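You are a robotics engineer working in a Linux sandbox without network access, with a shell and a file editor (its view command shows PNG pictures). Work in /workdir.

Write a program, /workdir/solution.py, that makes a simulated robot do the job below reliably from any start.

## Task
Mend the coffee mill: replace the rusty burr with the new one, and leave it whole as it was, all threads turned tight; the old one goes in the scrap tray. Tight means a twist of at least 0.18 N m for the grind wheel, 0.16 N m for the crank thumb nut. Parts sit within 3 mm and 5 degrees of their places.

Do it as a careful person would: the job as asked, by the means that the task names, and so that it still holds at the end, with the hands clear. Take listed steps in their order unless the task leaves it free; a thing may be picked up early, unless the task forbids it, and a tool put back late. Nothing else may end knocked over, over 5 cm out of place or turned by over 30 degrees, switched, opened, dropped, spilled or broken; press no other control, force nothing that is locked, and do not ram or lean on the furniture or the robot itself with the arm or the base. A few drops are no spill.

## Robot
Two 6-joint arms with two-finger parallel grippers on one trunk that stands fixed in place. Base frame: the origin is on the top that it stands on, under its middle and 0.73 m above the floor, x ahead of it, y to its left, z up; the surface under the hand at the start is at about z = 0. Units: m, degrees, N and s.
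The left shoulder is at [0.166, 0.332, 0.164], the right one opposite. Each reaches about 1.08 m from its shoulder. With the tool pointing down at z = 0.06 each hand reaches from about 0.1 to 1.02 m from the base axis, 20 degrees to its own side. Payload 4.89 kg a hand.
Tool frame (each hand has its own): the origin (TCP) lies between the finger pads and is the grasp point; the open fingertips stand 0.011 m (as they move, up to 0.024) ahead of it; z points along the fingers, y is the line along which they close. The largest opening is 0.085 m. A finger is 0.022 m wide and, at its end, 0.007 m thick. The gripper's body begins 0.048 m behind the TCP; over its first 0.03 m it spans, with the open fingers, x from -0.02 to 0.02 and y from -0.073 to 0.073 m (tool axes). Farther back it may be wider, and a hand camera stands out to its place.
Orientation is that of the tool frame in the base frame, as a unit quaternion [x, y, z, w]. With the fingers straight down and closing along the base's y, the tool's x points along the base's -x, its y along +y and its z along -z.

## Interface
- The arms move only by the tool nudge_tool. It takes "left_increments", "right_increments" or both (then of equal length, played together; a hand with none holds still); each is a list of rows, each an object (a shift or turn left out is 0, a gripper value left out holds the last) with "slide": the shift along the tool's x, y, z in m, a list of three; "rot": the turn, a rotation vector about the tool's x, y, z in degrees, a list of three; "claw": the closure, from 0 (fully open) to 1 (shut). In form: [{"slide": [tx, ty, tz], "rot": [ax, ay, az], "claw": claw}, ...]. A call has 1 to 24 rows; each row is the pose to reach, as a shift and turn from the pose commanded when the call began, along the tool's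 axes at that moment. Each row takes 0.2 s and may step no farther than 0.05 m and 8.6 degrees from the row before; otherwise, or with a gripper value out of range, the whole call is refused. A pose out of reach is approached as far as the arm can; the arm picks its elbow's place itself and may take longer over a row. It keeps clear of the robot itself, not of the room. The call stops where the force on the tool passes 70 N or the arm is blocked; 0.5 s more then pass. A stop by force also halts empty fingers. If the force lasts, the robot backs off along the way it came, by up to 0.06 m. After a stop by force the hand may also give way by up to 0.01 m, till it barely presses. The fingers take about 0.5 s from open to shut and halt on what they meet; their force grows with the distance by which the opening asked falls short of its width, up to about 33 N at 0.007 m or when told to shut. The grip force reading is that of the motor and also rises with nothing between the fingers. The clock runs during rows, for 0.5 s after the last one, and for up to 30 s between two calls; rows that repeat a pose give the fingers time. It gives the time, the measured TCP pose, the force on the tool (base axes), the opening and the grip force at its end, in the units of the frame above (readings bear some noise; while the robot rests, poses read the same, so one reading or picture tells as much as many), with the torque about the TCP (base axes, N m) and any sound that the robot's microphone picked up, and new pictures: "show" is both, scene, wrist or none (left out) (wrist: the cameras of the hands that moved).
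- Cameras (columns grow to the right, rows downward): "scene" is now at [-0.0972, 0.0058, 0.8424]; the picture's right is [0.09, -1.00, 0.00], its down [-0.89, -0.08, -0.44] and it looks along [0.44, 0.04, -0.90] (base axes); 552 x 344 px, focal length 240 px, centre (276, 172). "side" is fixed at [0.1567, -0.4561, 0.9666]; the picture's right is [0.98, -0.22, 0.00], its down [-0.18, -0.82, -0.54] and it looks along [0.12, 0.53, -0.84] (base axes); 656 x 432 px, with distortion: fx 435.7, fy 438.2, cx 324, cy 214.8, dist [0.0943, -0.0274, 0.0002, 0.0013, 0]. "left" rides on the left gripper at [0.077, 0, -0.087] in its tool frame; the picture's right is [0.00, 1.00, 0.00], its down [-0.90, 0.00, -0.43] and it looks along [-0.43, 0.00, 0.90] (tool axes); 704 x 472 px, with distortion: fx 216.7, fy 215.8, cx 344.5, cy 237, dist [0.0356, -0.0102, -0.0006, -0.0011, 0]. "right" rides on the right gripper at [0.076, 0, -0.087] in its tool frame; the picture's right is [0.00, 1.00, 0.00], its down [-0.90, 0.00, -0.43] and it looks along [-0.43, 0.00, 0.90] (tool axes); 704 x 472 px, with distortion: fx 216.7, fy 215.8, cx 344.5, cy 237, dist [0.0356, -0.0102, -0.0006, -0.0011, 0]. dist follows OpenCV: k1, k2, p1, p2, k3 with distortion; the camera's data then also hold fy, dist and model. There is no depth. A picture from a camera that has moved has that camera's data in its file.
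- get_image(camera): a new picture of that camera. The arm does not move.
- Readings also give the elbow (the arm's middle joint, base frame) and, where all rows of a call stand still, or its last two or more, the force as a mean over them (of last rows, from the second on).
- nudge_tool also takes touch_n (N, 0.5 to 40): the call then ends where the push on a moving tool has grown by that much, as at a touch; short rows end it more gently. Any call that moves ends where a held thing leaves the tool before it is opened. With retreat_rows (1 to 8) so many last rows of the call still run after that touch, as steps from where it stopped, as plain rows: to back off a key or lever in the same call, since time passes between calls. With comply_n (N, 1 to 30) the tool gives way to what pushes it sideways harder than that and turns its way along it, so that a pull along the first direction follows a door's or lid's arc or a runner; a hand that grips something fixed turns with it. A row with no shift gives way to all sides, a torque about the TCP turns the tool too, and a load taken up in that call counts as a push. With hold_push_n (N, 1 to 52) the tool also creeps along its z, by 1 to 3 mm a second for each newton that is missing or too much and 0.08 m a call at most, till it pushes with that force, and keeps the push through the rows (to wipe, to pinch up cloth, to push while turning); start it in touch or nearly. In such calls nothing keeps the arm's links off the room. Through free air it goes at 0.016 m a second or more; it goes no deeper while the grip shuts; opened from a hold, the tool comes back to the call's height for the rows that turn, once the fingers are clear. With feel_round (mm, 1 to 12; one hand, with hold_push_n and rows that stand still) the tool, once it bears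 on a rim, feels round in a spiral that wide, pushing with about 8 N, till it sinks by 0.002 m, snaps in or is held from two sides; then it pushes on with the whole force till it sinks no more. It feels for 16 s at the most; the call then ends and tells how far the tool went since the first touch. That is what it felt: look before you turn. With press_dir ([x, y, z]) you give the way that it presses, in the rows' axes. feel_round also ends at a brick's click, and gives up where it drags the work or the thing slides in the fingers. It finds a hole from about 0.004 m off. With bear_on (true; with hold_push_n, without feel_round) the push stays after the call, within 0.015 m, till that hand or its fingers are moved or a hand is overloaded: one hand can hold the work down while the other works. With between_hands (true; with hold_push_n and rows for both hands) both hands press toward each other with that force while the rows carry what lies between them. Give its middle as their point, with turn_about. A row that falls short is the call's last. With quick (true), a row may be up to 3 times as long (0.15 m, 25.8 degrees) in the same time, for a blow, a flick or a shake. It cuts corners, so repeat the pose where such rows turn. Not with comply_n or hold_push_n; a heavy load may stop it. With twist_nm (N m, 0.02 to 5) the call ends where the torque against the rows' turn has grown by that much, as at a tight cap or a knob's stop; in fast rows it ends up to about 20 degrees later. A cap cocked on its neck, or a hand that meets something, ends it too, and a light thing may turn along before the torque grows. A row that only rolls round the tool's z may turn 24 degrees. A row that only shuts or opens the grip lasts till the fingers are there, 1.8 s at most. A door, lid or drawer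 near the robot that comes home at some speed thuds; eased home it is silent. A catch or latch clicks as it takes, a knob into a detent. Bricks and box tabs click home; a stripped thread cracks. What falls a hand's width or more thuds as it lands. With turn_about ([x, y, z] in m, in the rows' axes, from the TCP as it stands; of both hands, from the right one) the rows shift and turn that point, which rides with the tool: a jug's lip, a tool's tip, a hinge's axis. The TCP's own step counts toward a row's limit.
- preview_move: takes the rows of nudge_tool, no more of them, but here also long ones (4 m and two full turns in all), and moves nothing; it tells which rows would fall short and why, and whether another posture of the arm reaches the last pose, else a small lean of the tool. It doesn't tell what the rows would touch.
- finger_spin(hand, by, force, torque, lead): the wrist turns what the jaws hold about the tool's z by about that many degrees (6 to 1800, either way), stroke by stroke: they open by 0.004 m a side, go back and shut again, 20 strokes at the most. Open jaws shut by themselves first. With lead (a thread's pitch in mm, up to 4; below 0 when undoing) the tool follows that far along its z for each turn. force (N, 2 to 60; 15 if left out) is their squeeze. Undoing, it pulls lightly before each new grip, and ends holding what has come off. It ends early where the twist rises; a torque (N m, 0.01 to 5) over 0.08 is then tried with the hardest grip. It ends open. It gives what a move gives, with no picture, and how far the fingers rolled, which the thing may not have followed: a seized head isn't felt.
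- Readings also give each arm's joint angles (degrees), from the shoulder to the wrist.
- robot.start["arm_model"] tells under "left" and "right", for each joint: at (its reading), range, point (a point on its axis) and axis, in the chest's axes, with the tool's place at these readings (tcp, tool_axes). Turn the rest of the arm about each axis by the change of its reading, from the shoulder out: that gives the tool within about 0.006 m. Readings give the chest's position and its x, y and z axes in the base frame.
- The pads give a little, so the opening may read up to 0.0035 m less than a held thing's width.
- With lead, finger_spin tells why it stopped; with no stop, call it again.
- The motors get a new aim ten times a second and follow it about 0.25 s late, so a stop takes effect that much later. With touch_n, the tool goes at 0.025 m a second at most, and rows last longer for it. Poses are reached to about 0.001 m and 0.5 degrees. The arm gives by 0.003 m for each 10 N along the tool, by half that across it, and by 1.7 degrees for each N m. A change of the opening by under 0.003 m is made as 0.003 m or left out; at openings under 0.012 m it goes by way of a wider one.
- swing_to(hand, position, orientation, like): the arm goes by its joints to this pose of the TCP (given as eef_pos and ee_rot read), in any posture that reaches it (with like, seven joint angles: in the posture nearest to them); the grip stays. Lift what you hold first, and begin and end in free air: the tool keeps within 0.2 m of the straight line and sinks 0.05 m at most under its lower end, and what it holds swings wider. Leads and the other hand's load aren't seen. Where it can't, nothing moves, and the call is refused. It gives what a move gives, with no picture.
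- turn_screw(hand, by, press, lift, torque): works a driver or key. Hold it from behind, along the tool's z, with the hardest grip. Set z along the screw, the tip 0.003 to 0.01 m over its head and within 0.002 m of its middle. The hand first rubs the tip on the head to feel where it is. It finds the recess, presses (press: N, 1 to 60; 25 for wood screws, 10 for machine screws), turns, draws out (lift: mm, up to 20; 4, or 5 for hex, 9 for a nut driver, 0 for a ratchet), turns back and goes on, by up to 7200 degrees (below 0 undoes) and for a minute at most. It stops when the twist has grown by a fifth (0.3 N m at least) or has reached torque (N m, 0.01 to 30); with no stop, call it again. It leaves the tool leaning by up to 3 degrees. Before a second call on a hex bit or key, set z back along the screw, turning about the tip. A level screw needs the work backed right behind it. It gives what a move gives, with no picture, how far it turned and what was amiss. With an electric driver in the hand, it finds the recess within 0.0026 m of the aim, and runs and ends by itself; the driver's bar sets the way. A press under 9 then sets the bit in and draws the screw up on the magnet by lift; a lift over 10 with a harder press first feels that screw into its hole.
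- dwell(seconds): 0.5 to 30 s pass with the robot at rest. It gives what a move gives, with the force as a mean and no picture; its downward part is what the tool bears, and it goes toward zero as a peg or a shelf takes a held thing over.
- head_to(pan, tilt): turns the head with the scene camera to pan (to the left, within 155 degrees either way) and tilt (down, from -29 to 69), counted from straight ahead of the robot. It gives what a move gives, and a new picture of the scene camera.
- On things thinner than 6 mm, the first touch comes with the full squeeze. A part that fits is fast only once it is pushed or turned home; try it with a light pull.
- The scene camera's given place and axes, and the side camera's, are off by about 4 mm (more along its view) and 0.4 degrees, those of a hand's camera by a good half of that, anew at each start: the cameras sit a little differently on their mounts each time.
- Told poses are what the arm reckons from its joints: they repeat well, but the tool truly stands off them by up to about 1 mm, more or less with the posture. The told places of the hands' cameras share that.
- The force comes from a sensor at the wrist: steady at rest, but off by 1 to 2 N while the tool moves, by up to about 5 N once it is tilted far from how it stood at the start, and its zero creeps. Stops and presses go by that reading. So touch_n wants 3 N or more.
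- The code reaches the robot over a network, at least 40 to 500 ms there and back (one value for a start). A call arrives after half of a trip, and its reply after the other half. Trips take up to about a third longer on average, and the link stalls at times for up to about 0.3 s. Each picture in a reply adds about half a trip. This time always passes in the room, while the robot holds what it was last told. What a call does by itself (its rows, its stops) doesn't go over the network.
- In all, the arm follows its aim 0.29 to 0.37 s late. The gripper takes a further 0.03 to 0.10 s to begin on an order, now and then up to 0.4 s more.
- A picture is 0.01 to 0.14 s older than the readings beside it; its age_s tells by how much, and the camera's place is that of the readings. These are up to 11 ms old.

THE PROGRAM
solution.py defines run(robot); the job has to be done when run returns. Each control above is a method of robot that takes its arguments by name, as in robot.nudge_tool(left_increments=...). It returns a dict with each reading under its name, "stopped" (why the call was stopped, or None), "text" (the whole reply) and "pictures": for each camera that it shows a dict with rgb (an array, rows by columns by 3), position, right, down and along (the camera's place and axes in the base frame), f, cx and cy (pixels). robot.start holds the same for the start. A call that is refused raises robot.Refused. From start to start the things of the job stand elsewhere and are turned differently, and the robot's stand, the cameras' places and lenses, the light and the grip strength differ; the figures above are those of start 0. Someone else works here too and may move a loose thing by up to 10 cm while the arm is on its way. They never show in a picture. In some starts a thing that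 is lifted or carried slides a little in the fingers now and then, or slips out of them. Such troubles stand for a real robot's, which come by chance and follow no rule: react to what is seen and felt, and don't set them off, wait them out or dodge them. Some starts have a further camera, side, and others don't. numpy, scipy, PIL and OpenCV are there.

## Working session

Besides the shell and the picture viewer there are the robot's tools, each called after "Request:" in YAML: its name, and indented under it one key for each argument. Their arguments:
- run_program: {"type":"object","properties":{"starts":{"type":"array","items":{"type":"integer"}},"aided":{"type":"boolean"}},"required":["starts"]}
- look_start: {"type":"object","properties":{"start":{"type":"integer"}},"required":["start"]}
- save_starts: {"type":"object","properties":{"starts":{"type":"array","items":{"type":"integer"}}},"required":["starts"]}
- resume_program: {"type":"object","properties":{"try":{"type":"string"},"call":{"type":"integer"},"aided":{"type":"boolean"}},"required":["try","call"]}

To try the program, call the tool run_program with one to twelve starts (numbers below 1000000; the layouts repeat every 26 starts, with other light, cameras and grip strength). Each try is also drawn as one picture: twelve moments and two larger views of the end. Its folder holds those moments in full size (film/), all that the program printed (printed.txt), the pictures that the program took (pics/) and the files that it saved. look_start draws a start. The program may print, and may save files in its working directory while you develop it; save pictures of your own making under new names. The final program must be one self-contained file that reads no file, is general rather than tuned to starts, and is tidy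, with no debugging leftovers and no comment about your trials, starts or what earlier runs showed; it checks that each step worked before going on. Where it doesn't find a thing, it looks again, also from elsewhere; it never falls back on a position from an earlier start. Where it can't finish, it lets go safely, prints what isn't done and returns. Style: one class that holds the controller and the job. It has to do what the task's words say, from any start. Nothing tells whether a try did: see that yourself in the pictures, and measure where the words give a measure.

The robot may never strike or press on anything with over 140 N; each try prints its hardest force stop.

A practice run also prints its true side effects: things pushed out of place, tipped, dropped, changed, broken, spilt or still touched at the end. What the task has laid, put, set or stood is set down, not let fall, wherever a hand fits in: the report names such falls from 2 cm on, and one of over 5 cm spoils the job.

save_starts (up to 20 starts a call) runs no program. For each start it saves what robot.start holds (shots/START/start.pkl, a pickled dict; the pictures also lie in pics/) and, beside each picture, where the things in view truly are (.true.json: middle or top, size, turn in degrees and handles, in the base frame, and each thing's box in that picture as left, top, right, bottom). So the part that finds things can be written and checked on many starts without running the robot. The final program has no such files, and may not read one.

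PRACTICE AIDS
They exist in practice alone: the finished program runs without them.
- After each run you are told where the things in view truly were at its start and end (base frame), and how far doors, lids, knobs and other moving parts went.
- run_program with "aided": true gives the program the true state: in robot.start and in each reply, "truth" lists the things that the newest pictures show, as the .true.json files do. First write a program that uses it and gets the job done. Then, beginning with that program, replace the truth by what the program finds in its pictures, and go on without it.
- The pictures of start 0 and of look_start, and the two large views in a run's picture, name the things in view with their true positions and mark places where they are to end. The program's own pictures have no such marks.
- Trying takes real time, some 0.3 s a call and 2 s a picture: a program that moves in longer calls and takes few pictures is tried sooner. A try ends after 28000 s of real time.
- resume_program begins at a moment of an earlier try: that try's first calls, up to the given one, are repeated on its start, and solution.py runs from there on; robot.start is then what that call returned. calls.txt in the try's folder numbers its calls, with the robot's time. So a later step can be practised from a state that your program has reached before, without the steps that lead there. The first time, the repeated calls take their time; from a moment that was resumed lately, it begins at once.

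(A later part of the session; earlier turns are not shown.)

```bash
cd /workdir; sed -n 420,860p dev/v3/sol.py
```

```text
    return 'collar' if has_rim('collar') else 'wheel'


def floor_under(view, xy):
    """Height of what a small part lies on: a tray's floor or the table."""
    around = polar_grid(xy, (0.026, 0.030))
    return TRAY_FLOOR * any(shows(view, colour, around, 0).mean() > 0.4 for colour in ('blue', 'red'))


def contour(eye, name, place, z):
    """Both ends of the part's edges that show from the eye, cast on the level plane at z."""
    shape = MESHES[name]
    facing = (shape.normals * ((eye - place.origin) @ place.axes - shape.ends.mean(0))).sum(-1) > 0
    rays = placed(shape.ends[:, np.where(shape.sharp, facing.any(0), facing[0] != facing[1])], place) - eye
    return eye[:2] + rays[..., :2] * (z - eye[2]) / rays[..., 2:]


def best_place(views, name, centre, half, floor, others, expected):
    """The resting place near the centre whose contours fit the views best, and the share of them that is seen.

    The part's middle keeps out of the other things' columns; an axis like the expected one wins a tie."""
    size = MESHES[name].size
    step, z = min(size / 20, 0.0015), floor + 0.7 * min(size, 0.03)
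    reach = math.ceil(1.7 * size / step)
    grid = square_grid(centre, half + reach * step, step)
    maps = [(edge_map(view, grid, z, 0.06) * in_sight(view, grid, z)).astype(np.complex64) for view in views]
    allowed = distance(grid, centre) <= half
    for x, y, radius, _ in others[distance(others[:, :2], centre) < half + others[:, 2]]:
        allowed &= distance(grid, (x, y)) > radius
    found = []
    for lean, tilt in PARTS[name].rests:
        for yaw in np.arange(0, 360, 130 * step / size) if name == 'crank' or 0 < tilt < 170 else [0]:
            place = resting(name, centre, floor, frame(yaw, lean, tilt))
            seen = length = 0
            for view, edges in zip(views, maps):
                ends = contour(view.origin, name, place, z)
                ways = (ends[1] - ends[0]) @ [1, 1j] / (2 * math.pi * size * len(views)) + 1e-9
                cells = np.clip(np.rint((ends.mean(0) - centre) / step).astype(int), -reach, reach) + reach
                pattern = np.zeros((2 * reach + 1,) * 2, np.complex64)
                np.add.at(pattern, tuple(cells.T), -ways ** 2 / abs(ways))
                seen, length = seen + allowed * match(edges, pattern), length + abs(ways).sum()
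            found.append((seen.max() - 0.42 * length + 0.01 * place.axes[:, 2] @ expected, seen.max() / length,
                          grid.reshape(-1, 2)[seen.argmax()], place.axes))
    _, share, xy, axes = max(found, key=lambda fit: fit[0])
    return resting(name, xy, floor, axes), share


def colour_share(view, name, place):
    """How much of the part's inner area shows its colour."""
    shape = MESHES[name]
    points = placed(shape.points if name == 'crank' else (0.8 * shape.points + 0.2 * shape.middle), place)
    return shows(view, PARTS[name].colour, points[None, :, :2], points[None, :, 2]).mean()


def refined(view, name, place):
    """The exact place of an upright part seen from close above."""
    (height, radius), xy, floor = PARTS[name].rim, place.origin[:2], place.origin[2]
    middle, found, points = fit_circle(view, xy, floor + height, radius, 0.002)
    if abs(found - radius) < 0.0005 + 0.03 * radius and len(points) > 0.5 * len(ROUND):
        xy = middle
    yaw = bearing(place.axes[:, 0])
    if name == 'collar':
        yaw = square_hole_yaw(view, xy, floor + height)
    if name == 'crank':
        yaw = find_bar(view, xy, floor + 0.009, 0.030, 0.055) or yaw
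    if name == 'hopper':
        xy = fit_circle(view, xy, floor + 0.060, 0.011, 0.0015)[0]
        yaw = find_bar(view, xy, floor + 0.058, 0.024, 0.044) or yaw
    return standing(xy, floor, yaw)


class MillMender:
    """The right hand strips and rebuilds the mill; the left one takes the rusty burr to the scrap tray."""

    def __init__(self, robot):
        self.robot = robot
        self.state = robot.start
        chest = np.array(robot.start['chest position'])
        self.base = {hand: chest[:2] + robot.start['arm_model'][hand]['point'][0][:2] for hand in SIDE}
        self.aim = {hand: self.measured(hand) for hand in SIDE}
        self.load = dict.fromkeys(SIDE)
        self.wood = {}
        self.mounting = {hand: np.zeros(6) for hand in SIDE}
        self.table = square_grid(np.array([0.4, 0.0]), 0.8, CELL)
        self.bare_room = self.table_room = None
        self.mill = self.mill_yaw = self.mill_view = None
        self.top = STACK[-1]
        self.hopper_turn = 0.0
        self.loose = {}
        self.lost = {}
        self.chance = np.random.default_rng(0)

    # ---------------------------------------------------------------- arms

    def measured(self, hand):
        return Place(np.array(self.state[hand + '_eef_pos']), Rotation.from_quat(self.state[hand + '_ee_rot']).as_matrix())

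    def wrist(self, hand):
        return self.state[hand + '_joint angles'][6]

    def pose(self, hand):
        """The commanded pose; its yaw counts the wrist's turns."""
        yaw, lean, tilt = Rotation.from_matrix(self.aim[hand].axes @ DOWN).as_euler('ZXY', degrees=True)
        rough = SIDE[hand] * (self.state[hand + '_joint angles'][0] - self.wrist(hand))
        return np.r_[self.aim[hand].origin, rough + wrap(yaw - rough), lean, tilt]

    def heading(self, hand, xy):
        """The direction of the arm with its wrist over this point: the yaw in the middle of the wrist's range."""
        reach = xy[:2] - self.base[hand]
        skew = math.degrees(math.asin(min(WRIST_OFFSET / np.linalg.norm(reach), 0.9)))
        return bearing(reach) - SIDE[hand] * skew

    def nearest_yaw(self, hand, xy, yaw, period=360):
        """Of the yaws that the period makes alike, the one nearest to the middle of the wrist's range."""
        middle = self.heading(hand, xy)
        return middle + wrap(yaw - middle, period)

    def outward(self, hand, xy):
        """The yaw that points away from the nearer of the two arms."""
        base = min(self.base.values(), key=lambda base: distance(base, xy))
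        middle = self.heading(hand, xy)
        return middle + np.clip(wrap(bearing(xy - base) - middle), -140, 140)

    def yaws_around(self, hand, xy):
        """Yaws all round, beginning with the one that points away from the robot."""
        turns = sorted(range(-165, 181, 15), key=abs)
        return [self.nearest_yaw(hand, xy, self.outward(hand, xy) + turn) for turn in turns]

    def rows(self, hand, poses):
        start, axes = self.aim[hand]
        return [{'slide': ((pose[:3] - start) @ axes).tolist(),
                 'rot': Rotation.from_matrix(axes.T @ tool_axes(pose)).as_rotvec(degrees=True).tolist()}
                for pose in poses]

    def nudge(self, hand, rows, **options):
        """Plays the rows and keeps track of the commanded pose. Tells whether they ran through."""
        start, axes = self.aim[hand]
        way = axes @ rows[-1].get('slide', np.zeros(3))
        self.state = self.robot.nudge_tool(**{hand + '_increments': rows}, **options)
        if not self.state['stopped'] and 'out of reach' not in self.state['text']:
            turn = Rotation.from_rotvec(rows[-1].get('rot', np.zeros(3)), degrees=True)
            self.aim[hand] = Place(start + way, axes @ turn.as_matrix())
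            return True
        position, axes = self.measured(hand)
        if "row's line" in self.state['text'] and way @ way > 1e-10:
            position = start + way * (way @ (position - start)) / (way @ way)
        self.aim[hand] = Place(position, axes)
        return False

    def move(self, hand, *goals, step=0.04, opening=None, **options):
        """Moves through these poses in straight lines. Tells whether the hand got to the last."""
        poses = [self.pose(hand)]
        for goal in goals:
            change = goal - poses[-1]
            count = max(1, math.ceil(np.linalg.norm(change[:3]) / step), math.ceil(abs(change[3:]).sum() / 8.3))
            poses += list(np.linspace(poses[-1], goal, count + 1)[1:])
        for first in range(1, len(poses), 21):
            rows = self.rows(hand, poses[first:first + 21])
            if opening is not None:
                rows[0]['claw'] = 1 - opening / FULL_OPENING
            if not self.nudge(hand, rows, **options):
                return False
        return True

    def rise(self, hand, height, **options):
        return self.move(hand, shifted(self.pose(hand), height * UP), **options)

    def roll(self, hand, degrees, sink=0.0, rate=23.5, **options):
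        """Turns the tool about its own axis; positive is clockwise from above."""
        count = max(1, math.ceil(abs(degrees) / rate))
        for first in range(0, count, 24):
            shares = np.arange(1, min(24, count - first) + 1) / count
            if not self.nudge(hand, [{'slide': [0, 0, sink * f], 'rot': [0, 0, degrees * f]} for f in shares], **options):
                return False
        return True

    def jaws(self, hand, opening):
        self.nudge(hand, [{'claw': 1 - min(opening / FULL_OPENING, 1)}])

    def settle(self, hand):
        """In free air, draws the tracked pose toward the measured one, so that no error builds up."""
        (aimed, aimed_axes), (position, axes) = self.aim[hand], self.measured(hand)
        error = Rotation.from_matrix(aimed_axes.T @ axes).as_rotvec()
        self.aim[hand] = Place(aimed + 0.4 * (position - aimed), aimed_axes @ Rotation.from_rotvec(0.4 * error).as_matrix())

    def arc(self, hand, start, goal):
        """Poses from start to goal, with the wrist going round the arm's base."""
        ends = []
        for pose in (start, goal):
            reach = pose[:2] - WRIST_BEHIND * tool_axes(pose)[:2, 2] - self.base[hand]
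            ends.append(np.r_[np.linalg.norm(reach), bearing(reach), pose[2:]])
        count = math.ceil(max(distance(start[:3], goal[:3]) / 0.034, abs(goal - start)[3:].sum() / 7.5, 1))
        poses = np.linspace(*ends, count + 1)
        for pose in poses:
            pose[:2] = self.base[hand] + pose[0] * along(pose[1]) + WRIST_BEHIND * tool_axes(pose)[:2, 2]
        return poses

    def route(self, hand, goal, opening=0.06):
        """The crossing to above the goal, at the lowest height that is clear."""
        start, things, routes = self.pose(hand), self.obstacles(), []
        for top in np.arange(0.08, 0.35, 0.02) if self.mill_yaw is not None else [0.32]:
            poses = self.arc(hand, *(shifted(pose, max(0, top - pose[2]) * UP) for pose in (start, goal)))
            gap = min(self.clearance(hand, pose, things, opening) for pose in poses[1:-1:2]) if len(poses) > 2 else 1
            routes.append((min(gap, 0.014) - 0.02 * top, poses))
            if gap > 0.014:
                break
        return max(routes, key=lambda route: route[0])[1]

    def travel(self, hand, goal, opening=None):
        """Goes up, across and down. Tells whether the hand got there."""
        poses = self.route(hand, goal, max(opening or 0, self.state[hand + '_width']))
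        done = poses[0][2] < self.pose(hand)[2] + 0.002 or self.move(hand, poses[0])
        done = done and self.move(hand, *poses[1:], step=0.046, opening=opening)
        done = done and (poses[-1][2] < goal[2] + 0.0005 or self.move(hand, goal, step=0.022))
        self.settle(hand)
        return done

    def rest_pose(self, hand, heading, reach, z):
        return pose_at(self.base[hand] + reach * along(heading) + WRIST_OFFSET * along(heading + SIDE[hand] * 90), z, heading)

    def swing_left(self, *headings):
        """Turns the raised left arm about its base."""
        if self.pose('left')[2] < 0.33:
            self.rise('left', 0.34 - self.pose('left')[2])
        for heading in headings:
            pose = self.rest_pose('left', heading, 0.40, 0.42)
            self.state = self.robot.swing_to(
                hand='left', position=pose[:3].tolist(), orientation=Rotation.from_matrix(tool_axes(pose)).as_quat().tolist(),
                like=[-heading, -5, 0, 85, 80, 90, 0])
            self.aim['left'] = self.measured('left')

    # ---------------------------------------------------------------- room to move

    def seat(self, name):
        return standing(self.mill, PARTS[name].seat, self.mill_yaw + self.hopper_turn * (name == 'hopper'))

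    def mounted(self):
        """The parts on the shaft, from the lowest."""
        return ['new burr', *STACK[:STACK.index(self.top) + 1]] if self.top in STACK else [self.top] * bool(self.top)

    def obstacles(self, skip=None):
        """Upright columns (x, y, radius, top) that cover the mill and the parts that no hand holds."""
        if self.mill_yaw is None:
            return np.array([KEEP_OUT])
        body = self.mill + square_grid(0, BODY_HALF - 0.007, 0.0116).reshape(-1, 2) @ frame(self.mill_yaw)[:2, :2].T
        columns = [KEEP_OUT, (*self.mill, 0.006, SHAFT_TOP), (*(self.mill + 0.078 * along(self.mill_yaw - 90)), 0.012, 0.04)]
        columns += [(*xy, 0.0085, BODY_TOP + 0.002) for xy in body]
        held = [load.name for load in self.load.values() if load]
        for name, place in [(name, self.seat(name)) for name in self.mounted()] + list(self.loose.items()):
            if name != skip and name not in held:
                columns += [(x, y, 0.003, z) for x, y, z in placed(MESHES[name].points, place)]
        return np.array(columns)

    def room_at(self, room, xy):
        cells = np.clip(np.rint((xy - self.table[0, 0]) / CELL).astype(int), 0, len(room) - 1)
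        return room[cells[..., 0], cells[..., 1]]

    def arm_balls(self, hand, pose):
        """Balls (x, y, z, radius) that cover the arm from shoulder to wrist, or None if the pose is out of range."""
        ahead = tool_axes(pose)[:, 2]
        wrist = pose[:3] - WRIST_BEHIND * ahead
        heading = self.heading(hand, wrist)
        left = np.r_[along(heading + 90), 0]
        link = np.cross(ahead, left)
        joint, offset = wrist - WRIST_LINK * link / np.linalg.norm(link), SIDE[hand] * WRIST_OFFSET * left
        shoulder = np.r_[self.base[hand], SHOULDER_HEIGHT]
        span = joint - offset - shoulder
        length = np.linalg.norm(span)
        if not 0.17 < length < 0.8 or distance(wrist[:2], self.base[hand]) < 0.26 or abs(pose[3] - heading) > WRIST_LIMIT + 8:
            return None
        part = (UPPER_ARM ** 2 - FOREARM ** 2 + length ** 2) / (2 * length)
        elbow = shoulder + (part * span + math.sqrt(UPPER_ARM ** 2 - part ** 2) * np.cross(span, left)) / length
        centres = np.r_[np.linspace(shoulder, elbow, 6) + offset, np.linspace(elbow, joint - offset, 7), [joint, wrist]]
        return np.c_[centres, np.full(len(centres), 0.057)]

    def clearance(self, hand, pose, things, opening):
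        """The least gap between the arm, hand and load at this pose and the things round them."""
        arm = self.arm_balls(hand, pose)
        if arm is None:
            return -1.0
        tool, balls = Place(pose[:3], tool_axes(pose)), hand_balls(opening)
        if self.load[hand]:
            points = placed(MESHES[self.load[hand].name].points[::3], self.load[hand].place)
            balls = np.r_[balls, np.c_[points, np.full(len(points), 0.003)]]
        balls = np.r_[np.c_[placed(balls[:, :3], tool), balls[:, 3]], arm[-3:]]
        x, under, radius = balls[:, 0], balls[:, 2] - balls[:, 3], balls[:, 3]
        tall = np.maximum(NEAR - x, self.room_at(self.table_room, balls[:, :2]) if self.mill is not None else 0) - radius
        balls = np.r_[balls, arm]
        return min((gaps(balls[:, :3], things) - balls[:, 3]).min(), under[radius > 0.015].min(),
                   np.maximum(tall, under - TALL).min(), (FAR - x - radius).min() + 0.02)

    def reaches(self, hand, pose):
        """Tells whether the arm can get to this pose without meeting the robot or the end of a joint."""
        poses = self.route(hand, pose)
        rows = self.rows(hand, [*poses[::math.ceil(len(poses) / 8)], poses[-1], pose])
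        return 'fall short' not in self.robot.preview_move(**{hand + '_increments': rows})['text']

    def easiest(self, hand, poses, opening, skip=None):
        """Of poses in order of liking, the number of the first in reach with ample room, else of the roomiest.

        None if the hand fits nowhere."""
        things, tight, refused = self.obstacles(skip), [], 0
        for number, pose in enumerate(poses):
            gap = self.clearance(hand, pose, things, opening)
            if gap > 0.001:
                gap = min(gap, self.clearance(hand, shifted(pose, max(0, 0.27 - pose[2]) * UP), things, opening) + 0.01)
            if gap > 0.008 and refused < 15:
                if self.reaches(hand, pose):
                    return number
                refused += 1
            elif gap > 0.001:
                tight.append((-min(gap, 0.008), number))
        return next((number for _, number in sorted(tight)[:15] if self.reaches(hand, poses[number])), None)

    def carried(self, hand, pose):
        """The place of the hand's load with the tool at this pose."""
        origin, axes = self.load[hand].place
        return Place(pose[:3] + tool_axes(pose) @ origin, tool_axes(pose) @ axes)

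    def hovering(self, hand, xy, z, yaw, tilt):
        """The pose at which the load's middle is over the point, and nothing of it or the fingers under z."""
        name, pose = self.load[hand].name, pose_at((0, 0), 0, yaw, tilt)
        place = self.carried(hand, pose)
        lowest = min(floor_of(name, place), (finger_corners(self.load[hand].width) @ tool_axes(pose)[2]).min())
        return shifted(pose, np.r_[xy - centre_of(name, place), z - lowest])

    def free_spot(self, hand):
        """A pose that holds the load as upright as can be, a little above a bare place on the table."""
        load = self.load[hand]
        size = MESHES[load.name].size + 0.015 * (not load.proper)
        tilt = max(TILTS, key=lambda tilt: self.carried(hand, pose_at((0, 0), 0, 0, tilt)).axes[2, 2] - 1e-5 * abs(tilt))
        spots = self.table[::2, ::2].reshape(-1, 2)
        bare, table = self.room_at(self.bare_room, spots), self.room_at(self.table_room, spots)
        spots, bare, table = (values[bare > size + 0.005] for values in (spots, bare, table))
        gap = np.minimum(bare - size - 0.015, table - 0.07 - size / 2)
        for x, y, radius, top in self.obstacles()[1:]:
            gap = np.minimum(gap, distance(spots, (x, y)) - radius - size - 0.01 - min(top, 0.06))
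        reach = distance(spots, self.base[hand]) + 0.002 * max(tilt - 30, 0)
        score = (np.minimum(gap, 0.03) + 0.15 * np.minimum(table, 0.17)
                 - 0.06 * distance(spots, self.mill) - 0.3 * np.maximum(0, abs(reach - 0.48) - 0.1))
        poses = []
        for spot in spots[np.argsort(-score)[:500]]:
            disc = polar_grid(spot, np.linspace(0, size + 0.01, 5))
            if (in_sight(self.mill_view, disc, 0) & ~shows(self.mill_view, 'wood', disc, 0)).mean() < 0.04:
                poses += [self.hovering(hand, spot, 0.002, self.heading(hand, spot) + turn, tilt)
                          for turn in ((0,) if load.proper else (0, -45, 45, -90, 90))]
        number = self.easiest(hand, poses, load.width + 0.015)
        if number is None:
            raise RuntimeError(f'there is no room for the {load.name} on the table')
        return shifted(poses[number], 0.018 * UP)

    # ---------------------------------------------------------------- looking

    def look(self, hand):
        picture = self.robot.get_image(camera=hand)['pictures'][hand]
        rgb = picture['rgb'].astype(np.float32)
        red, green, blue = cv2.split(np.log(cv2.GaussianBlur(rgb, (0, 0), 0.8) + 6))
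        tones = cv2.merge([green, red - green, green - blue])
        if hand not in self.wood:
            scene = tones[:FINGER_ROW]
            self.wood[hand] = np.median(scene[(scene[..., 0] > 3.5) & (scene[..., 2] > 0.15)], 0)
        axes = np.array([picture['right'], picture['down'], picture['along']]).T
        lens = (picture['f'], picture['fy'], picture['cx'], picture['cy'], *picture['dist'])
        view = View(rgb, tones - self.wood[hand], np.array(picture['position']), axes, lens)
        return remounted(view, self.mounting[hand])

    @staticmethod
    def view_pose(xy, z, yaw, tilt=0.0):
        """The pose with the TCP at the height z whose camera looks down on the point past the fingers."""
        pose = pose_at(xy + (0.0008 * tilt) * along(yaw), z, yaw, tilt)
        return shifted(pose, -(tool_axes(pose) @ CAMERA) * (1, 1, 0))

    def look_from(self, hand, pose):
        self.travel(hand, pose, opening=None if self.load[hand] else 0.06)
        return self.look(hand)

    def look_from_any(self, hand, poses):
        """The view from the first of the poses that has room, or None."""
        number = self.easiest(hand, poses, 0.06)
        return None if number is None else self.look_from(hand, poses[number])

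    def look_down(self, hand, xy, z):
        """Looks down on a point from whichever side has room, at this height or higher."""
        return self.look_from_any(hand, [self.view_pose(xy, z + extra, yaw, tilt) for extra in (0, 0.05, 0.1, 0.16)
                                         for yaw in self.yaws_around(hand, xy) for tilt in (0, 30)])

    def survey(self):
        """Finds the mill and the new burr's tray, and maps the table and where it is bare."""
        spots = [np.array(xy) for xy in ((0.42, -0.34), (0.38, 0.12), (0.24, -0.04))]
        views = [self.look_from('right', self.view_pose(xy, 0.40, 0.0)) for xy in spots]
        for view in reversed(views):
            found = find_mill(view, np.array([0.3, 0.0]), 0.4)
            if found:
                break
        else:
            raise RuntimeError('the mill is not seen standing on the table')
        bare = np.zeros(self.table.shape[:2], bool)
        table = distance(self.table, found[0]) < 0.11
        for view in views:
            seen = in_sight(view, self.table, 0)
            wood = (seen & shows(view, 'wood', self.table, 0)).astype(np.uint8)
            bare |= cv2.morphologyEx(wood, cv2.MORPH_OPEN, np.ones((5, 5))) > 0
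            for colour in ('blue', 'red'):
                tray = find_tray(view, colour, np.array([0.3, 0.0]), 0.6, 0.01)
                if tray is not None:
                    table |= distance(self.table, middle_of(tray)) < 0.1
                    if colour == 'blue':
                        self.loose['new burr'] = standing(middle_of(tray), TRAY_FLOOR)
        table = cv2.morphologyEx((bare | table).astype(np.uint8), cv2.MORPH_CLOSE, np.ones((9, 9)))
        self.bare_room, self.table_room = (CELL * cv2.distanceTransform(mask.astype(np.uint8), cv2.DIST_L2, 5)
                                           for mask in (bare, table))
        self.mill = found[0]

    def view_mill(self, hand):
        """Brings the camera straight above the mill. Returns the view and the rim by which the mill shows."""
        places = [(self.mill, 0.26), (self.mill, 0.36), (np.array([0.26, -0.1]), 0.4), (np.array([0.3, 0.1]), 0.4)]
        for _ in range(8):
            xy, z = places.pop(0)
            view = self.look_from(hand, self.view_pose(xy, z, self.outward(hand, xy)))
            found = find_mill(view, xy, 0.3 if z > 0.3 else 0.12)
            if found:
                self.mill = fit_circle(view, found[0], *found[1], 0.004, True)[0]
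                if z < 0.3 and distance(self.mill, xy) < 0.012:
                    return view, found[1]
                places.insert(0, (self.mill, 0.26))
            elif not places:
                break
        raise RuntimeError('the mill is lost from sight')

    def calibrate(self, hand):
        """Finds how the hand's camera truly sits, from views of the mill's rim from several sides."""
        for _ in range(3):
            view, (z, radius) = self.view_mill(hand)
            yaw = self.outward(hand, self.mill)
            poses = [self.view_pose(self.mill, 0.33, yaw), self.view_pose(self.mill, 0.26, yaw, 30)]
            poses += [pose_at(self.mill, 0.26, side)
                      for side in sorted((self.nearest_yaw(hand, self.mill, yaw + turn) for turn in (-120, 120)),
                                         key=lambda side: abs(side - yaw))]
            views = [view] + [self.look_from(hand, pose) for pose in poses]
            guess = np.r_[np.zeros(6), self.mill, radius]
            for reach in (0.005, 0.002):
```

```bash
cd /workdir; sed -n 860,1290p dev/v3/sol.py
```

```text
            for reach in (0.005, 0.002):
                fits = [fit_circle(remounted(view, guess), guess[6:8], z, guess[8], reach, True) for view in views]
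                guess = fit_mounting(views, [points for _, _, points in fits], z, guess)
            if all(distance(xy, guess[6:8]) < 0.0008 and len(points) > 30 for xy, _, points in fits):
                self.mounting[hand] = guess[:6]
                return
        raise RuntimeError(f'the {hand} camera cannot be calibrated on the mill')

    def measure_mill(self, hand):
        """Measures where the mill stands and how it is turned, and sees which part is on top."""
        self.mill_view, rim = self.view_mill(hand)
        self.top = topmost_part(self.mill_view, self.mill, rim)
        if self.mill_yaw is None:
            self.mill_yaw = find_bar(self.mill_view, self.mill, 0.19, 0.052, 0.068) or 0.0
        self.mill_yaw += wrap(body_yaw(self.mill_view, self.mill) - self.mill_yaw, 90)
        self.loose.pop(self.top, None)
        self.lost.pop(self.top, None)

    def strays(self, hand, view, name):
        """Spots on the table where something of about the part's size shows that is not accounted for."""
        grid, size = square_grid(view.origin[:2], 0.36, 0.002), MESHES[name].size
        z = 0.7 * min(size, 0.03)
        odd = in_sight(view, grid, z) & (self.room_at(self.table_room, grid) > 0.012)
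        odd &= ~shows(view, 'wood', grid, z) & ~shows(view, 'blue', grid, z) & ~shows(view, 'red', grid, z)
        things = self.obstacles()[1:]
        for x, y, radius, top in things:
            ends = [view.origin[:2] + ((x, y) - view.origin[:2]) * (view.origin[2] - z) / (view.origin[2] - height)
                    for height in (0, min(top, view.origin[2] - 0.05))]
            cells = [np.rint((end - grid[0, 0]) / 0.002).astype(int)[::-1].tolist() for end in ends]
            odd = cv2.line(odd.astype(np.uint8), *cells, 0, round((radius + 0.005) / 0.001))
        cover = cv2.GaussianBlur(odd.astype(np.float32), (0, 0), 0.5 * size / 0.002)
        peaks = (cover == cv2.dilate(cover, np.ones((round(size / 0.001) + 9,) * 2))) & (cover > 0.08)
        return [(xy, floor_under(view, xy)) for xy in grid[peaks]]

    def inspect(self, hand, name, xy, floor, half, expected):
        """Looks closely at a spot from above and from both sides. Returns the part's place there, or None."""
        size = MESHES[name].size
        for _ in range(3):
            views = [self.look_down(hand, xy, floor + 0.088 + 0.5 * size)]
            if views[0] is None:
                return None
            above = self.pose(hand)
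            for side in (1, -1):
                views.append(self.look_from_any(hand, [
                    shifted(above, np.r_[side * aside * along(above[3] + 90), extra])
                    for extra, aside in ((0, 0.07), (0.05, 0.08), (0, 0.04), (0.1, 0.09), (0.16, 0.1))]))
            views = [view for view in views if view is not None]
            others = self.obstacles()
            place, share = best_place(views, name, xy, half, floor, others[others[:, 3] > floor + 0.008], expected)
            if share < 0.36 or max(colour_share(view, name, place) for view in views) < 0.25:
                return None
            if distance(centre_of(name, place), xy) < 0.018:
                return refined(views[0], name, place) if is_upright(place) else place
            xy, half = centre_of(name, place), 0.02
        return None

    def find(self, hand, name):
        """The place of a loose part, or None: looks where it was left, around there, on the mill and all over the table."""
        place = self.loose.pop(name, None)
        last = centre_of(name, place) if place else self.lost.pop(name, self.base[hand] + (0.2, 0.1 * SIDE[hand]))
        place = place and self.inspect(hand, name, last, floor_of(name, place), 0.035, place.axes[:, 2])
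        around = [*(self.mill + 0.15 * along(np.arange(0, 360, 90))),
                  *(SIDE[hand] * np.array([SIDE[hand] * x, y]) for x in (0.2, 0.45) for y in (-0.45, -0.2, 0.05, 0.25))]
        tried = []
        for number, spot in enumerate([last] + sorted(around, key=lambda spot: distance(spot, last))):
            view = None if place or len(tried) > 24 else self.look_down(hand, spot, 0.26)
            for xy, floor in sorted(self.strays(hand, view, name), key=lambda stray: distance(stray[0], last))[:4] if view else []:
                if not place and all(distance(xy, other) > 0.02 for other in tried):
                    tried.append(xy)
                    place = self.inspect(hand, name, xy, floor, 0.035, np.zeros(3))
            if not place and number == 0:
                place = self.inspect(hand, name, self.mill, BODY_TOP + 0.002, 0.08, np.zeros(3))
        if place:
            self.loose[name] = place
        else:
            self.lost[name] = last
        return place

    def find_scrap_tray(self, guess):
        """Outline of the scrap tray's rim, seen from above it."""
        places = [(guess, 0.2), (np.array([0.3, 0.35]), 0.3), (np.array([0.35, 0.15]), 0.33)]
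        for _ in range(6):
            xy, z = places.pop(0)
            yaw = self.outward('left', xy)
            view = self.look_from('left', self.view_pose(xy + 0.07 * along(yaw), z, yaw, 30))
            outline = find_tray(view, 'red', xy, 0.3, TRAY_TOP)
            if outline is not None:
                if distance(middle_of(outline), xy) < 0.03:
                    return outline
                places.insert(0, (middle_of(outline), 0.2))
            elif not places:
                break
        raise RuntimeError('the scrap tray is not found')

    # ---------------------------------------------------------------- handling

    def bottom(self, hand):
        """The measured height of the underside of an upright load."""
        return placed(self.load[hand].place.origin, self.measured(hand))[2]

    def lower(self, hand, bottom, step=0.001, touch=5):
        """Moves an upright load straight down or up to this height. Tells whether nothing was touched."""
        return self.rise(hand, bottom - self.carried(hand, self.pose(hand)).origin[2], step=step, touch_n=touch)

    def holds(self, hand):
        """Tells whether the hand still has its load."""
        load = self.load[hand]
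        if load and abs(self.state[hand + '_width'] - load.width) > 0.004:
            self.lost[load.name] = centre_of(load.name, self.carried(hand, self.pose(hand)))
            self.load[hand] = None
        return self.load[hand] is not None

    def take(self, hand, name, place, grasp):
        """Comes down on the part and shuts the fingers on it. Tells whether it is held."""
        axes = tool_axes(grasp.pose)
        near = shifted(grasp.pose, -0.022 * axes[:, 2])
        on_mill = distance(grasp.pose[:2], self.mill) < 0.03
        above = shifted(near, max(0, SHAFT_TOP + 0.036 - near[2]) * on_mill * UP)
        if not self.travel(hand, above, grasp.width + 0.015):
            return False
        goals = [near, grasp.pose] if above[2] > near[2] else [grasp.pose]
        if self.move(hand, *goals, step=0.004, touch_n=6) or distance(self.measured(hand).origin, grasp.pose[:3]) < 0.0022:
            self.jaws(hand, 0)
            if abs(self.state[hand + '_width'] - grasp.width) < 0.003:
                held = Place((place.origin - grasp.pose[:3]) @ axes, axes.T @ place.axes)
                self.load[hand] = Load(name, self.state[hand + '_width'], grasp.proper, held)
                self.loose.pop(name, None)
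                return True
        self.let_go(hand, grasp.width, above[2])
        return False

    def let_go(self, hand, width, height=0.0):
        """Opens the fingers a little wider than this, draws them back, and rises to at least this height."""
        self.jaws(hand, width + 0.013)
        self.load[hand] = None
        back = shifted(self.pose(hand), -0.03 * self.aim[hand].axes[:, 2])
        self.move(hand, back, *[shifted(back, (height - back[2]) * UP)] * (height > back[2]), step=0.015)
        self.settle(hand)

    def set_down(self, hand, pose):
        """Carries the load to this pose and lowers it till it rests. Tells whether it got there."""
        load = self.load[hand]
        there = self.travel(hand, pose)
        if not self.holds(hand):
            return False
        if not there:
            raise RuntimeError(f'the way is blocked for the {load.name}')
        self.rise(hand, -0.032, step=0.002, touch_n=4)
        rests = self.holds(hand)
        if rests:
            place = self.carried(hand, pose)
            floor = TRAY_FLOOR * (self.room_at(self.bare_room, centre_of(load.name, place)) == 0)
            self.loose[load.name] = resting(load.name, centre_of(load.name, place), floor, place.axes)
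        self.let_go(hand, load.width)
        return rests

    def lay_aside(self, hand):
        """Puts the load on the table, upright if the grasp allows. Tells whether it got there."""
        return self.set_down(hand, self.free_spot(hand))

    def grasps(self, hand, name, place):
        """Ways to take a loose part, in order of liking."""
        part, xy, part_yaw = PARTS[name], place.origin[:2], bearing(place.axes[:, 0])
        yaws = self.yaws_around(hand, xy) if is_upright(place) else []
        if yaws and part.period > 90:
            yaw = self.nearest_yaw(hand, xy, part_yaw, 180)
            yaws = [yaw, self.nearest_yaw(hand, xy, yaw + 180)]
        if name == 'crank':
            yaws = [yaw for yaw in yaws if abs(wrap(self.mill_yaw + yaw - part_yaw - self.heading(hand, self.mill))) < 150]
        yield [upright_grasp(name, place, yaw) for yaw in yaws]
        pinches = sorted(pinch_grasps(name, place), key=lambda pinch: pinch[0] + self.chance.uniform(0, 6))
        for _, grasp in pinches:
            grasp.pose[3] = self.nearest_yaw(hand, grasp.pose[:2] - WRIST_BEHIND * tool_axes(grasp.pose)[:2, 2], grasp.pose[3])
        for _, alike in itertools.groupby(pinches, key=lambda pinch: pinch[1].width):
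            yield [grasp for _, grasp in alike]

    def pick_up(self, hand, name):
        """Takes a loose part whose place is known, as it lies. Tells whether it is in the hand."""
        place = self.loose[name]
        for grasps in self.grasps(hand, name, place):
            number = self.easiest(hand, [grasp.pose for grasp in grasps], grasps[0].width + 0.015, name) if grasps else None
            if number is not None:
                if self.take(hand, name, place, grasps[number]):
                    self.rise(hand, 0.03, step=0.015)
                return self.holds(hand)
        raise RuntimeError(f'the hand cannot get at the {name}')

    # ---------------------------------------------------------------- work on the shaft

    def unscrew(self, hand):
        """Undoes the held part stroke by stroke until it lifts off its thread."""
        load, stroke = self.load[hand], 2 * WRIST_LIMIT
        for turned in range(stroke, 360 * (THREAD_TURNS + 4), stroke):
            self.roll(hand, -stroke, -PARTS[load.name].pitch * stroke / 360)
            if turned > 360 * THREAD_TURNS + 60:
                before = self.pose(hand)
                if self.rise(hand, 0.006, step=0.002, touch_n=3):
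                    return
                self.move(hand, before, step=0.002)
            self.jaws(hand, load.width + 0.012)
            self.roll(hand, WRIST_LIMIT - self.wrist(hand))
            self.jaws(hand, 0)
        raise RuntimeError(f'the {load.name} does not come off its thread')

    def screw_on(self, hand):
        """Runs the held part down its thread and tightens it. Tells whether it is tight."""
        width, pitch = self.load[hand].width, PARTS[self.load[hand].name].pitch
        idle = self.state[hand + '_moment'][2]
        self.rise(hand, -0.001)
        turned = 0
        while turned < 360 * (THREAD_TURNS + 3) and self.holds(hand):
            start = self.wrist(hand)
            room = WRIST_LIMIT - start
            quick = min(room, max(0, 360 * THREAD_TURNS - 90 - turned))
            slow = room - quick
            free = quick < 1 or self.roll(hand, quick, pitch * quick / 360, 20, twist_nm=0.15)
            free = free and (slow < 1 or self.roll(hand, slow, pitch * slow / 360, 6, twist_nm=0.12))
            turned += self.wrist(hand) - start
            if not free and self.tighten(hand, idle):
                return turned > 360 * (THREAD_TURNS - 1)
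            self.jaws(hand, width + 0.012)
            self.roll(hand, -WRIST_LIMIT - self.wrist(hand))
            idle = self.state[hand + '_moment'][2]
            self.jaws(hand, 0)
        return False

    def tighten(self, hand, idle):
        """Turns on in small steps, bearing down so that the mill stays put. Tells whether the twist is reached."""
        self.rise(hand, -0.0015)
        for _ in range(25):
            if self.state[hand + '_moment'][2] - idle > TIGHT:
                return True
            if self.wrist(hand) > WRIST_LIMIT + 4:
                break
            self.roll(hand, 2.5)
        self.rise(hand, 0.0015)
        return False

    def wiggle(self, hand, radius, sway):
        """Bears lightly on the shaft and circles, so that the hole finds it."""
        self.rise(hand, -0.0012)
        centre = self.pose(hand)
        poses = [centre + np.r_[radius * min(1, i / 14) * along(i * 1080 / 22), -0.001 * i / 22,
                                sway * math.sin(i * math.pi / 11), 0, 0] for i in range(1, 23)]
        self.nudge(hand, self.rows(hand, poses + [shifted(centre, -0.001 * UP)] * 2))

    def slide_on(self, hand):
        """Slides the held part down the shaft to its seat, or to the top of its thread. Tells whether it is there."""
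        part = PARTS[self.load[hand].name]
        goal = part.seat + part.pitch * THREAD_TURNS
        for attempt in range(6):
            free = self.bottom(hand) < SHOULDER - 0.003 or self.lower(hand, max(SHOULDER - 0.005, goal - 0.004))
            if free and goal < SHOULDER - 0.012:
                free = self.lower(hand, goal + 0.004, step=0.0025)
            free = free and self.lower(hand, goal - 0.004)
            if not self.holds(hand) or free:
                return False
            if self.bottom(hand) < goal + 0.002:
                return True
            self.wiggle(hand, 0.0014 + 0.0003 * attempt, 4 + attempt if part.period in (90, 360) else 0)
        return False

    def lift_off(self, hand):
        """Draws the held part off the shaft. Tells whether it is still held."""
        width = self.load[hand].width
        for touch in (8, 12, 20):
            if self.lower(hand, SHAFT_TOP + 0.008, step=0.004, touch=touch) and self.holds(hand):
                return True
            if not self.holds(hand):
                break
        self.let_go(hand, width, MILL_TOP + 0.034)
        return False

    def take_off(self, hand, name):
        """Takes the topmost part off the mill. Tells whether it is in the hand."""
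        part = PARTS[name]
        if name == 'hopper':
            self.hopper_turn = (find_bar(self.mill_view, self.mill, 0.161, 0.024, 0.040) or self.mill_yaw) - self.mill_yaw
        place = self.seat(name)
        if part.pitch:
            yaw = self.heading(hand, self.mill) - SIDE[hand] * WRIST_LIMIT
        elif part.period:
            yaw = self.nearest_yaw(hand, self.mill, bearing(place.axes[:, 0]), min(part.period, 180))
        else:
            yaw = self.outward(hand, self.mill)
        if not self.take(hand, name, place, upright_grasp(name, place, yaw)):
            return False
        if part.pitch:
            self.unscrew(hand)
        return self.lift_off(hand)

    def fit(self, hand):
        """Puts the load on the shaft, and lets go of it. Tells whether it is seated and tight."""
        load = self.load[hand]
        part = PARTS[load.name]
        if part.pitch:
            yaw = self.heading(hand, self.mill) + SIDE[hand] * WRIST_LIMIT
        elif part.period:
            turn = bearing(self.seat(load.name).axes[:, 0]) - bearing((DOWN @ load.place.axes)[:, 0])
            yaw = self.nearest_yaw(hand, self.mill, turn, part.period)
        else:
            yaw = self.outward(hand, self.mill)
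        there = self.travel(hand, upright_grasp(load.name, standing(self.mill, SHAFT_TOP + 0.005), yaw).pose)
        if there and self.holds(hand) and self.slide_on(hand):
            done = not part.pitch or self.screw_on(hand)
            self.lost[load.name] = self.mill
            self.let_go(hand, load.width, MILL_TOP + 0.034)
            return done
        if not self.holds(hand):
            self.let_go(hand, load.width, MILL_TOP + 0.034)
        elif not there or self.lift_off(hand):
            self.lay_aside(hand)
        return False

    # ---------------------------------------------------------------- the job

    def gather(self, name):
        """Looks for a part that fell, and takes it down to the table if it lies on the mill."""
        for _ in range(4):
            place = self.find('right', name)
            if not place or floor_of(name, place) < BODY_TOP / 2:
                break
            if self.pick_up('right', name):
                self.lay_aside('right')
        self.measure_mill('right')

    def remove(self, name):
        """Moves the topmost part from the mill to the table. Whatever fell into the hopper comes out with it."""
        for _ in range(5):
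            if self.take_off('right', name):
                self.lay_aside('right')
            self.measure_mill('right')
            if self.top != name:
                for fallen in [fallen for fallen in self.lost if name in (fallen, 'hopper')]:
                    self.gather(fallen)
                return
        raise RuntimeError(f'the {name} does not come off')

    def install(self, name):
        """Moves a part from the table to its seat on the mill; one that does not stand well is first stood up."""
        emptied = False
        for _ in range(12):
            if not self.find('right', name):
                below = self.mounted()[1:]
                if emptied or not below:
                    raise RuntimeError(f'the {name} is not found')
                for other in reversed(below):
                    self.remove(other)
                for other in below:
                    self.install(other)
                emptied = True
            elif self.pick_up('right', name):
                if not self.load['right'].proper:
                    self.lay_aside('right')
                    continue
                done = self.fit('right')
                self.measure_mill('right')
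                if self.top == name:
                    if done:
                        return
                    self.remove(name)
        raise RuntimeError(f'the {name} does not go on')

    def scrap_rusty_burr(self):
        name = 'rusty burr'
        self.travel('right', self.rest_pose('right', -20, 0.45, 0.30))
        self.swing_left(60, 0)
        tray = self.find_scrap_tray(np.array([0.25, 0.35]))
        self.calibrate('left')
        self.measure_mill('left')
        for _ in range(8):
            if (self.take_off if self.top == name else self.pick_up)('left', name):
                tray = self.find_scrap_tray(middle_of(tray))
                xy = middle_of(tray)
                if self.holds('left') and self.set_down('left', self.hovering('left', xy, 0.024, self.outward('left', xy), 30)):
                    self.top = None
            if self.top == name:
                self.measure_mill('left')
            if self.top != name:
                place = self.find('left', name)
                if not place:
                    raise RuntimeError('the rusty burr is not found')
                if cv2.pointPolygonTest(tray, tuple(centre_of(name, place)), True) > 0.012:
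                    self.swing_left(30, 120)
                    return
        raise RuntimeError('the rusty burr does not get into the scrap tray')

    def prepare(self):
        self.swing_left(40, 120)
        self.survey()
        self.calibrate('right')
        self.measure_mill('right')

    def withdraw(self):
        """Lowers any load till it rests, opens the hands and raises them."""
        for hand in SIDE:
            if self.holds(hand):
                if distance(self.pose(hand)[:2], self.mill) > 0.02 or self.bottom(hand) > SHAFT_TOP:
                    self.rise(hand, -self.pose(hand)[2], step=0.004, touch_n=4)
                self.let_go(hand, self.load[hand].width)
            if self.pose(hand)[2] < 0.3:
                self.rise(hand, 0.32 - self.pose(hand)[2])

    def mend(self):
        steps = [('find the mill', self.prepare)]
        steps += [(f'take the {name} off', lambda name=name: self.remove(name)) for name in reversed(STACK)]
        steps += [('put the rusty burr in the scrap tray', self.scrap_rusty_burr),
                  ('measure the bare mill', lambda: self.measure_mill('right'))]
        steps += [(f'put the {name} on', lambda name=name: self.install(name)) for name in ('new burr',) + STACK]
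        try:
            while steps:
                steps[0][1]()
                steps.pop(0)
            print('The mill is mended and the rusty burr is in the scrap tray.')
        except (RuntimeError, self.robot.Refused) as trouble:
            print(f'Stopped because {trouble}. Not done: {"; ".join(text for text, _ in steps)}.')
        self.withdraw()


def run(robot):
    MillMender(robot).mend()
```

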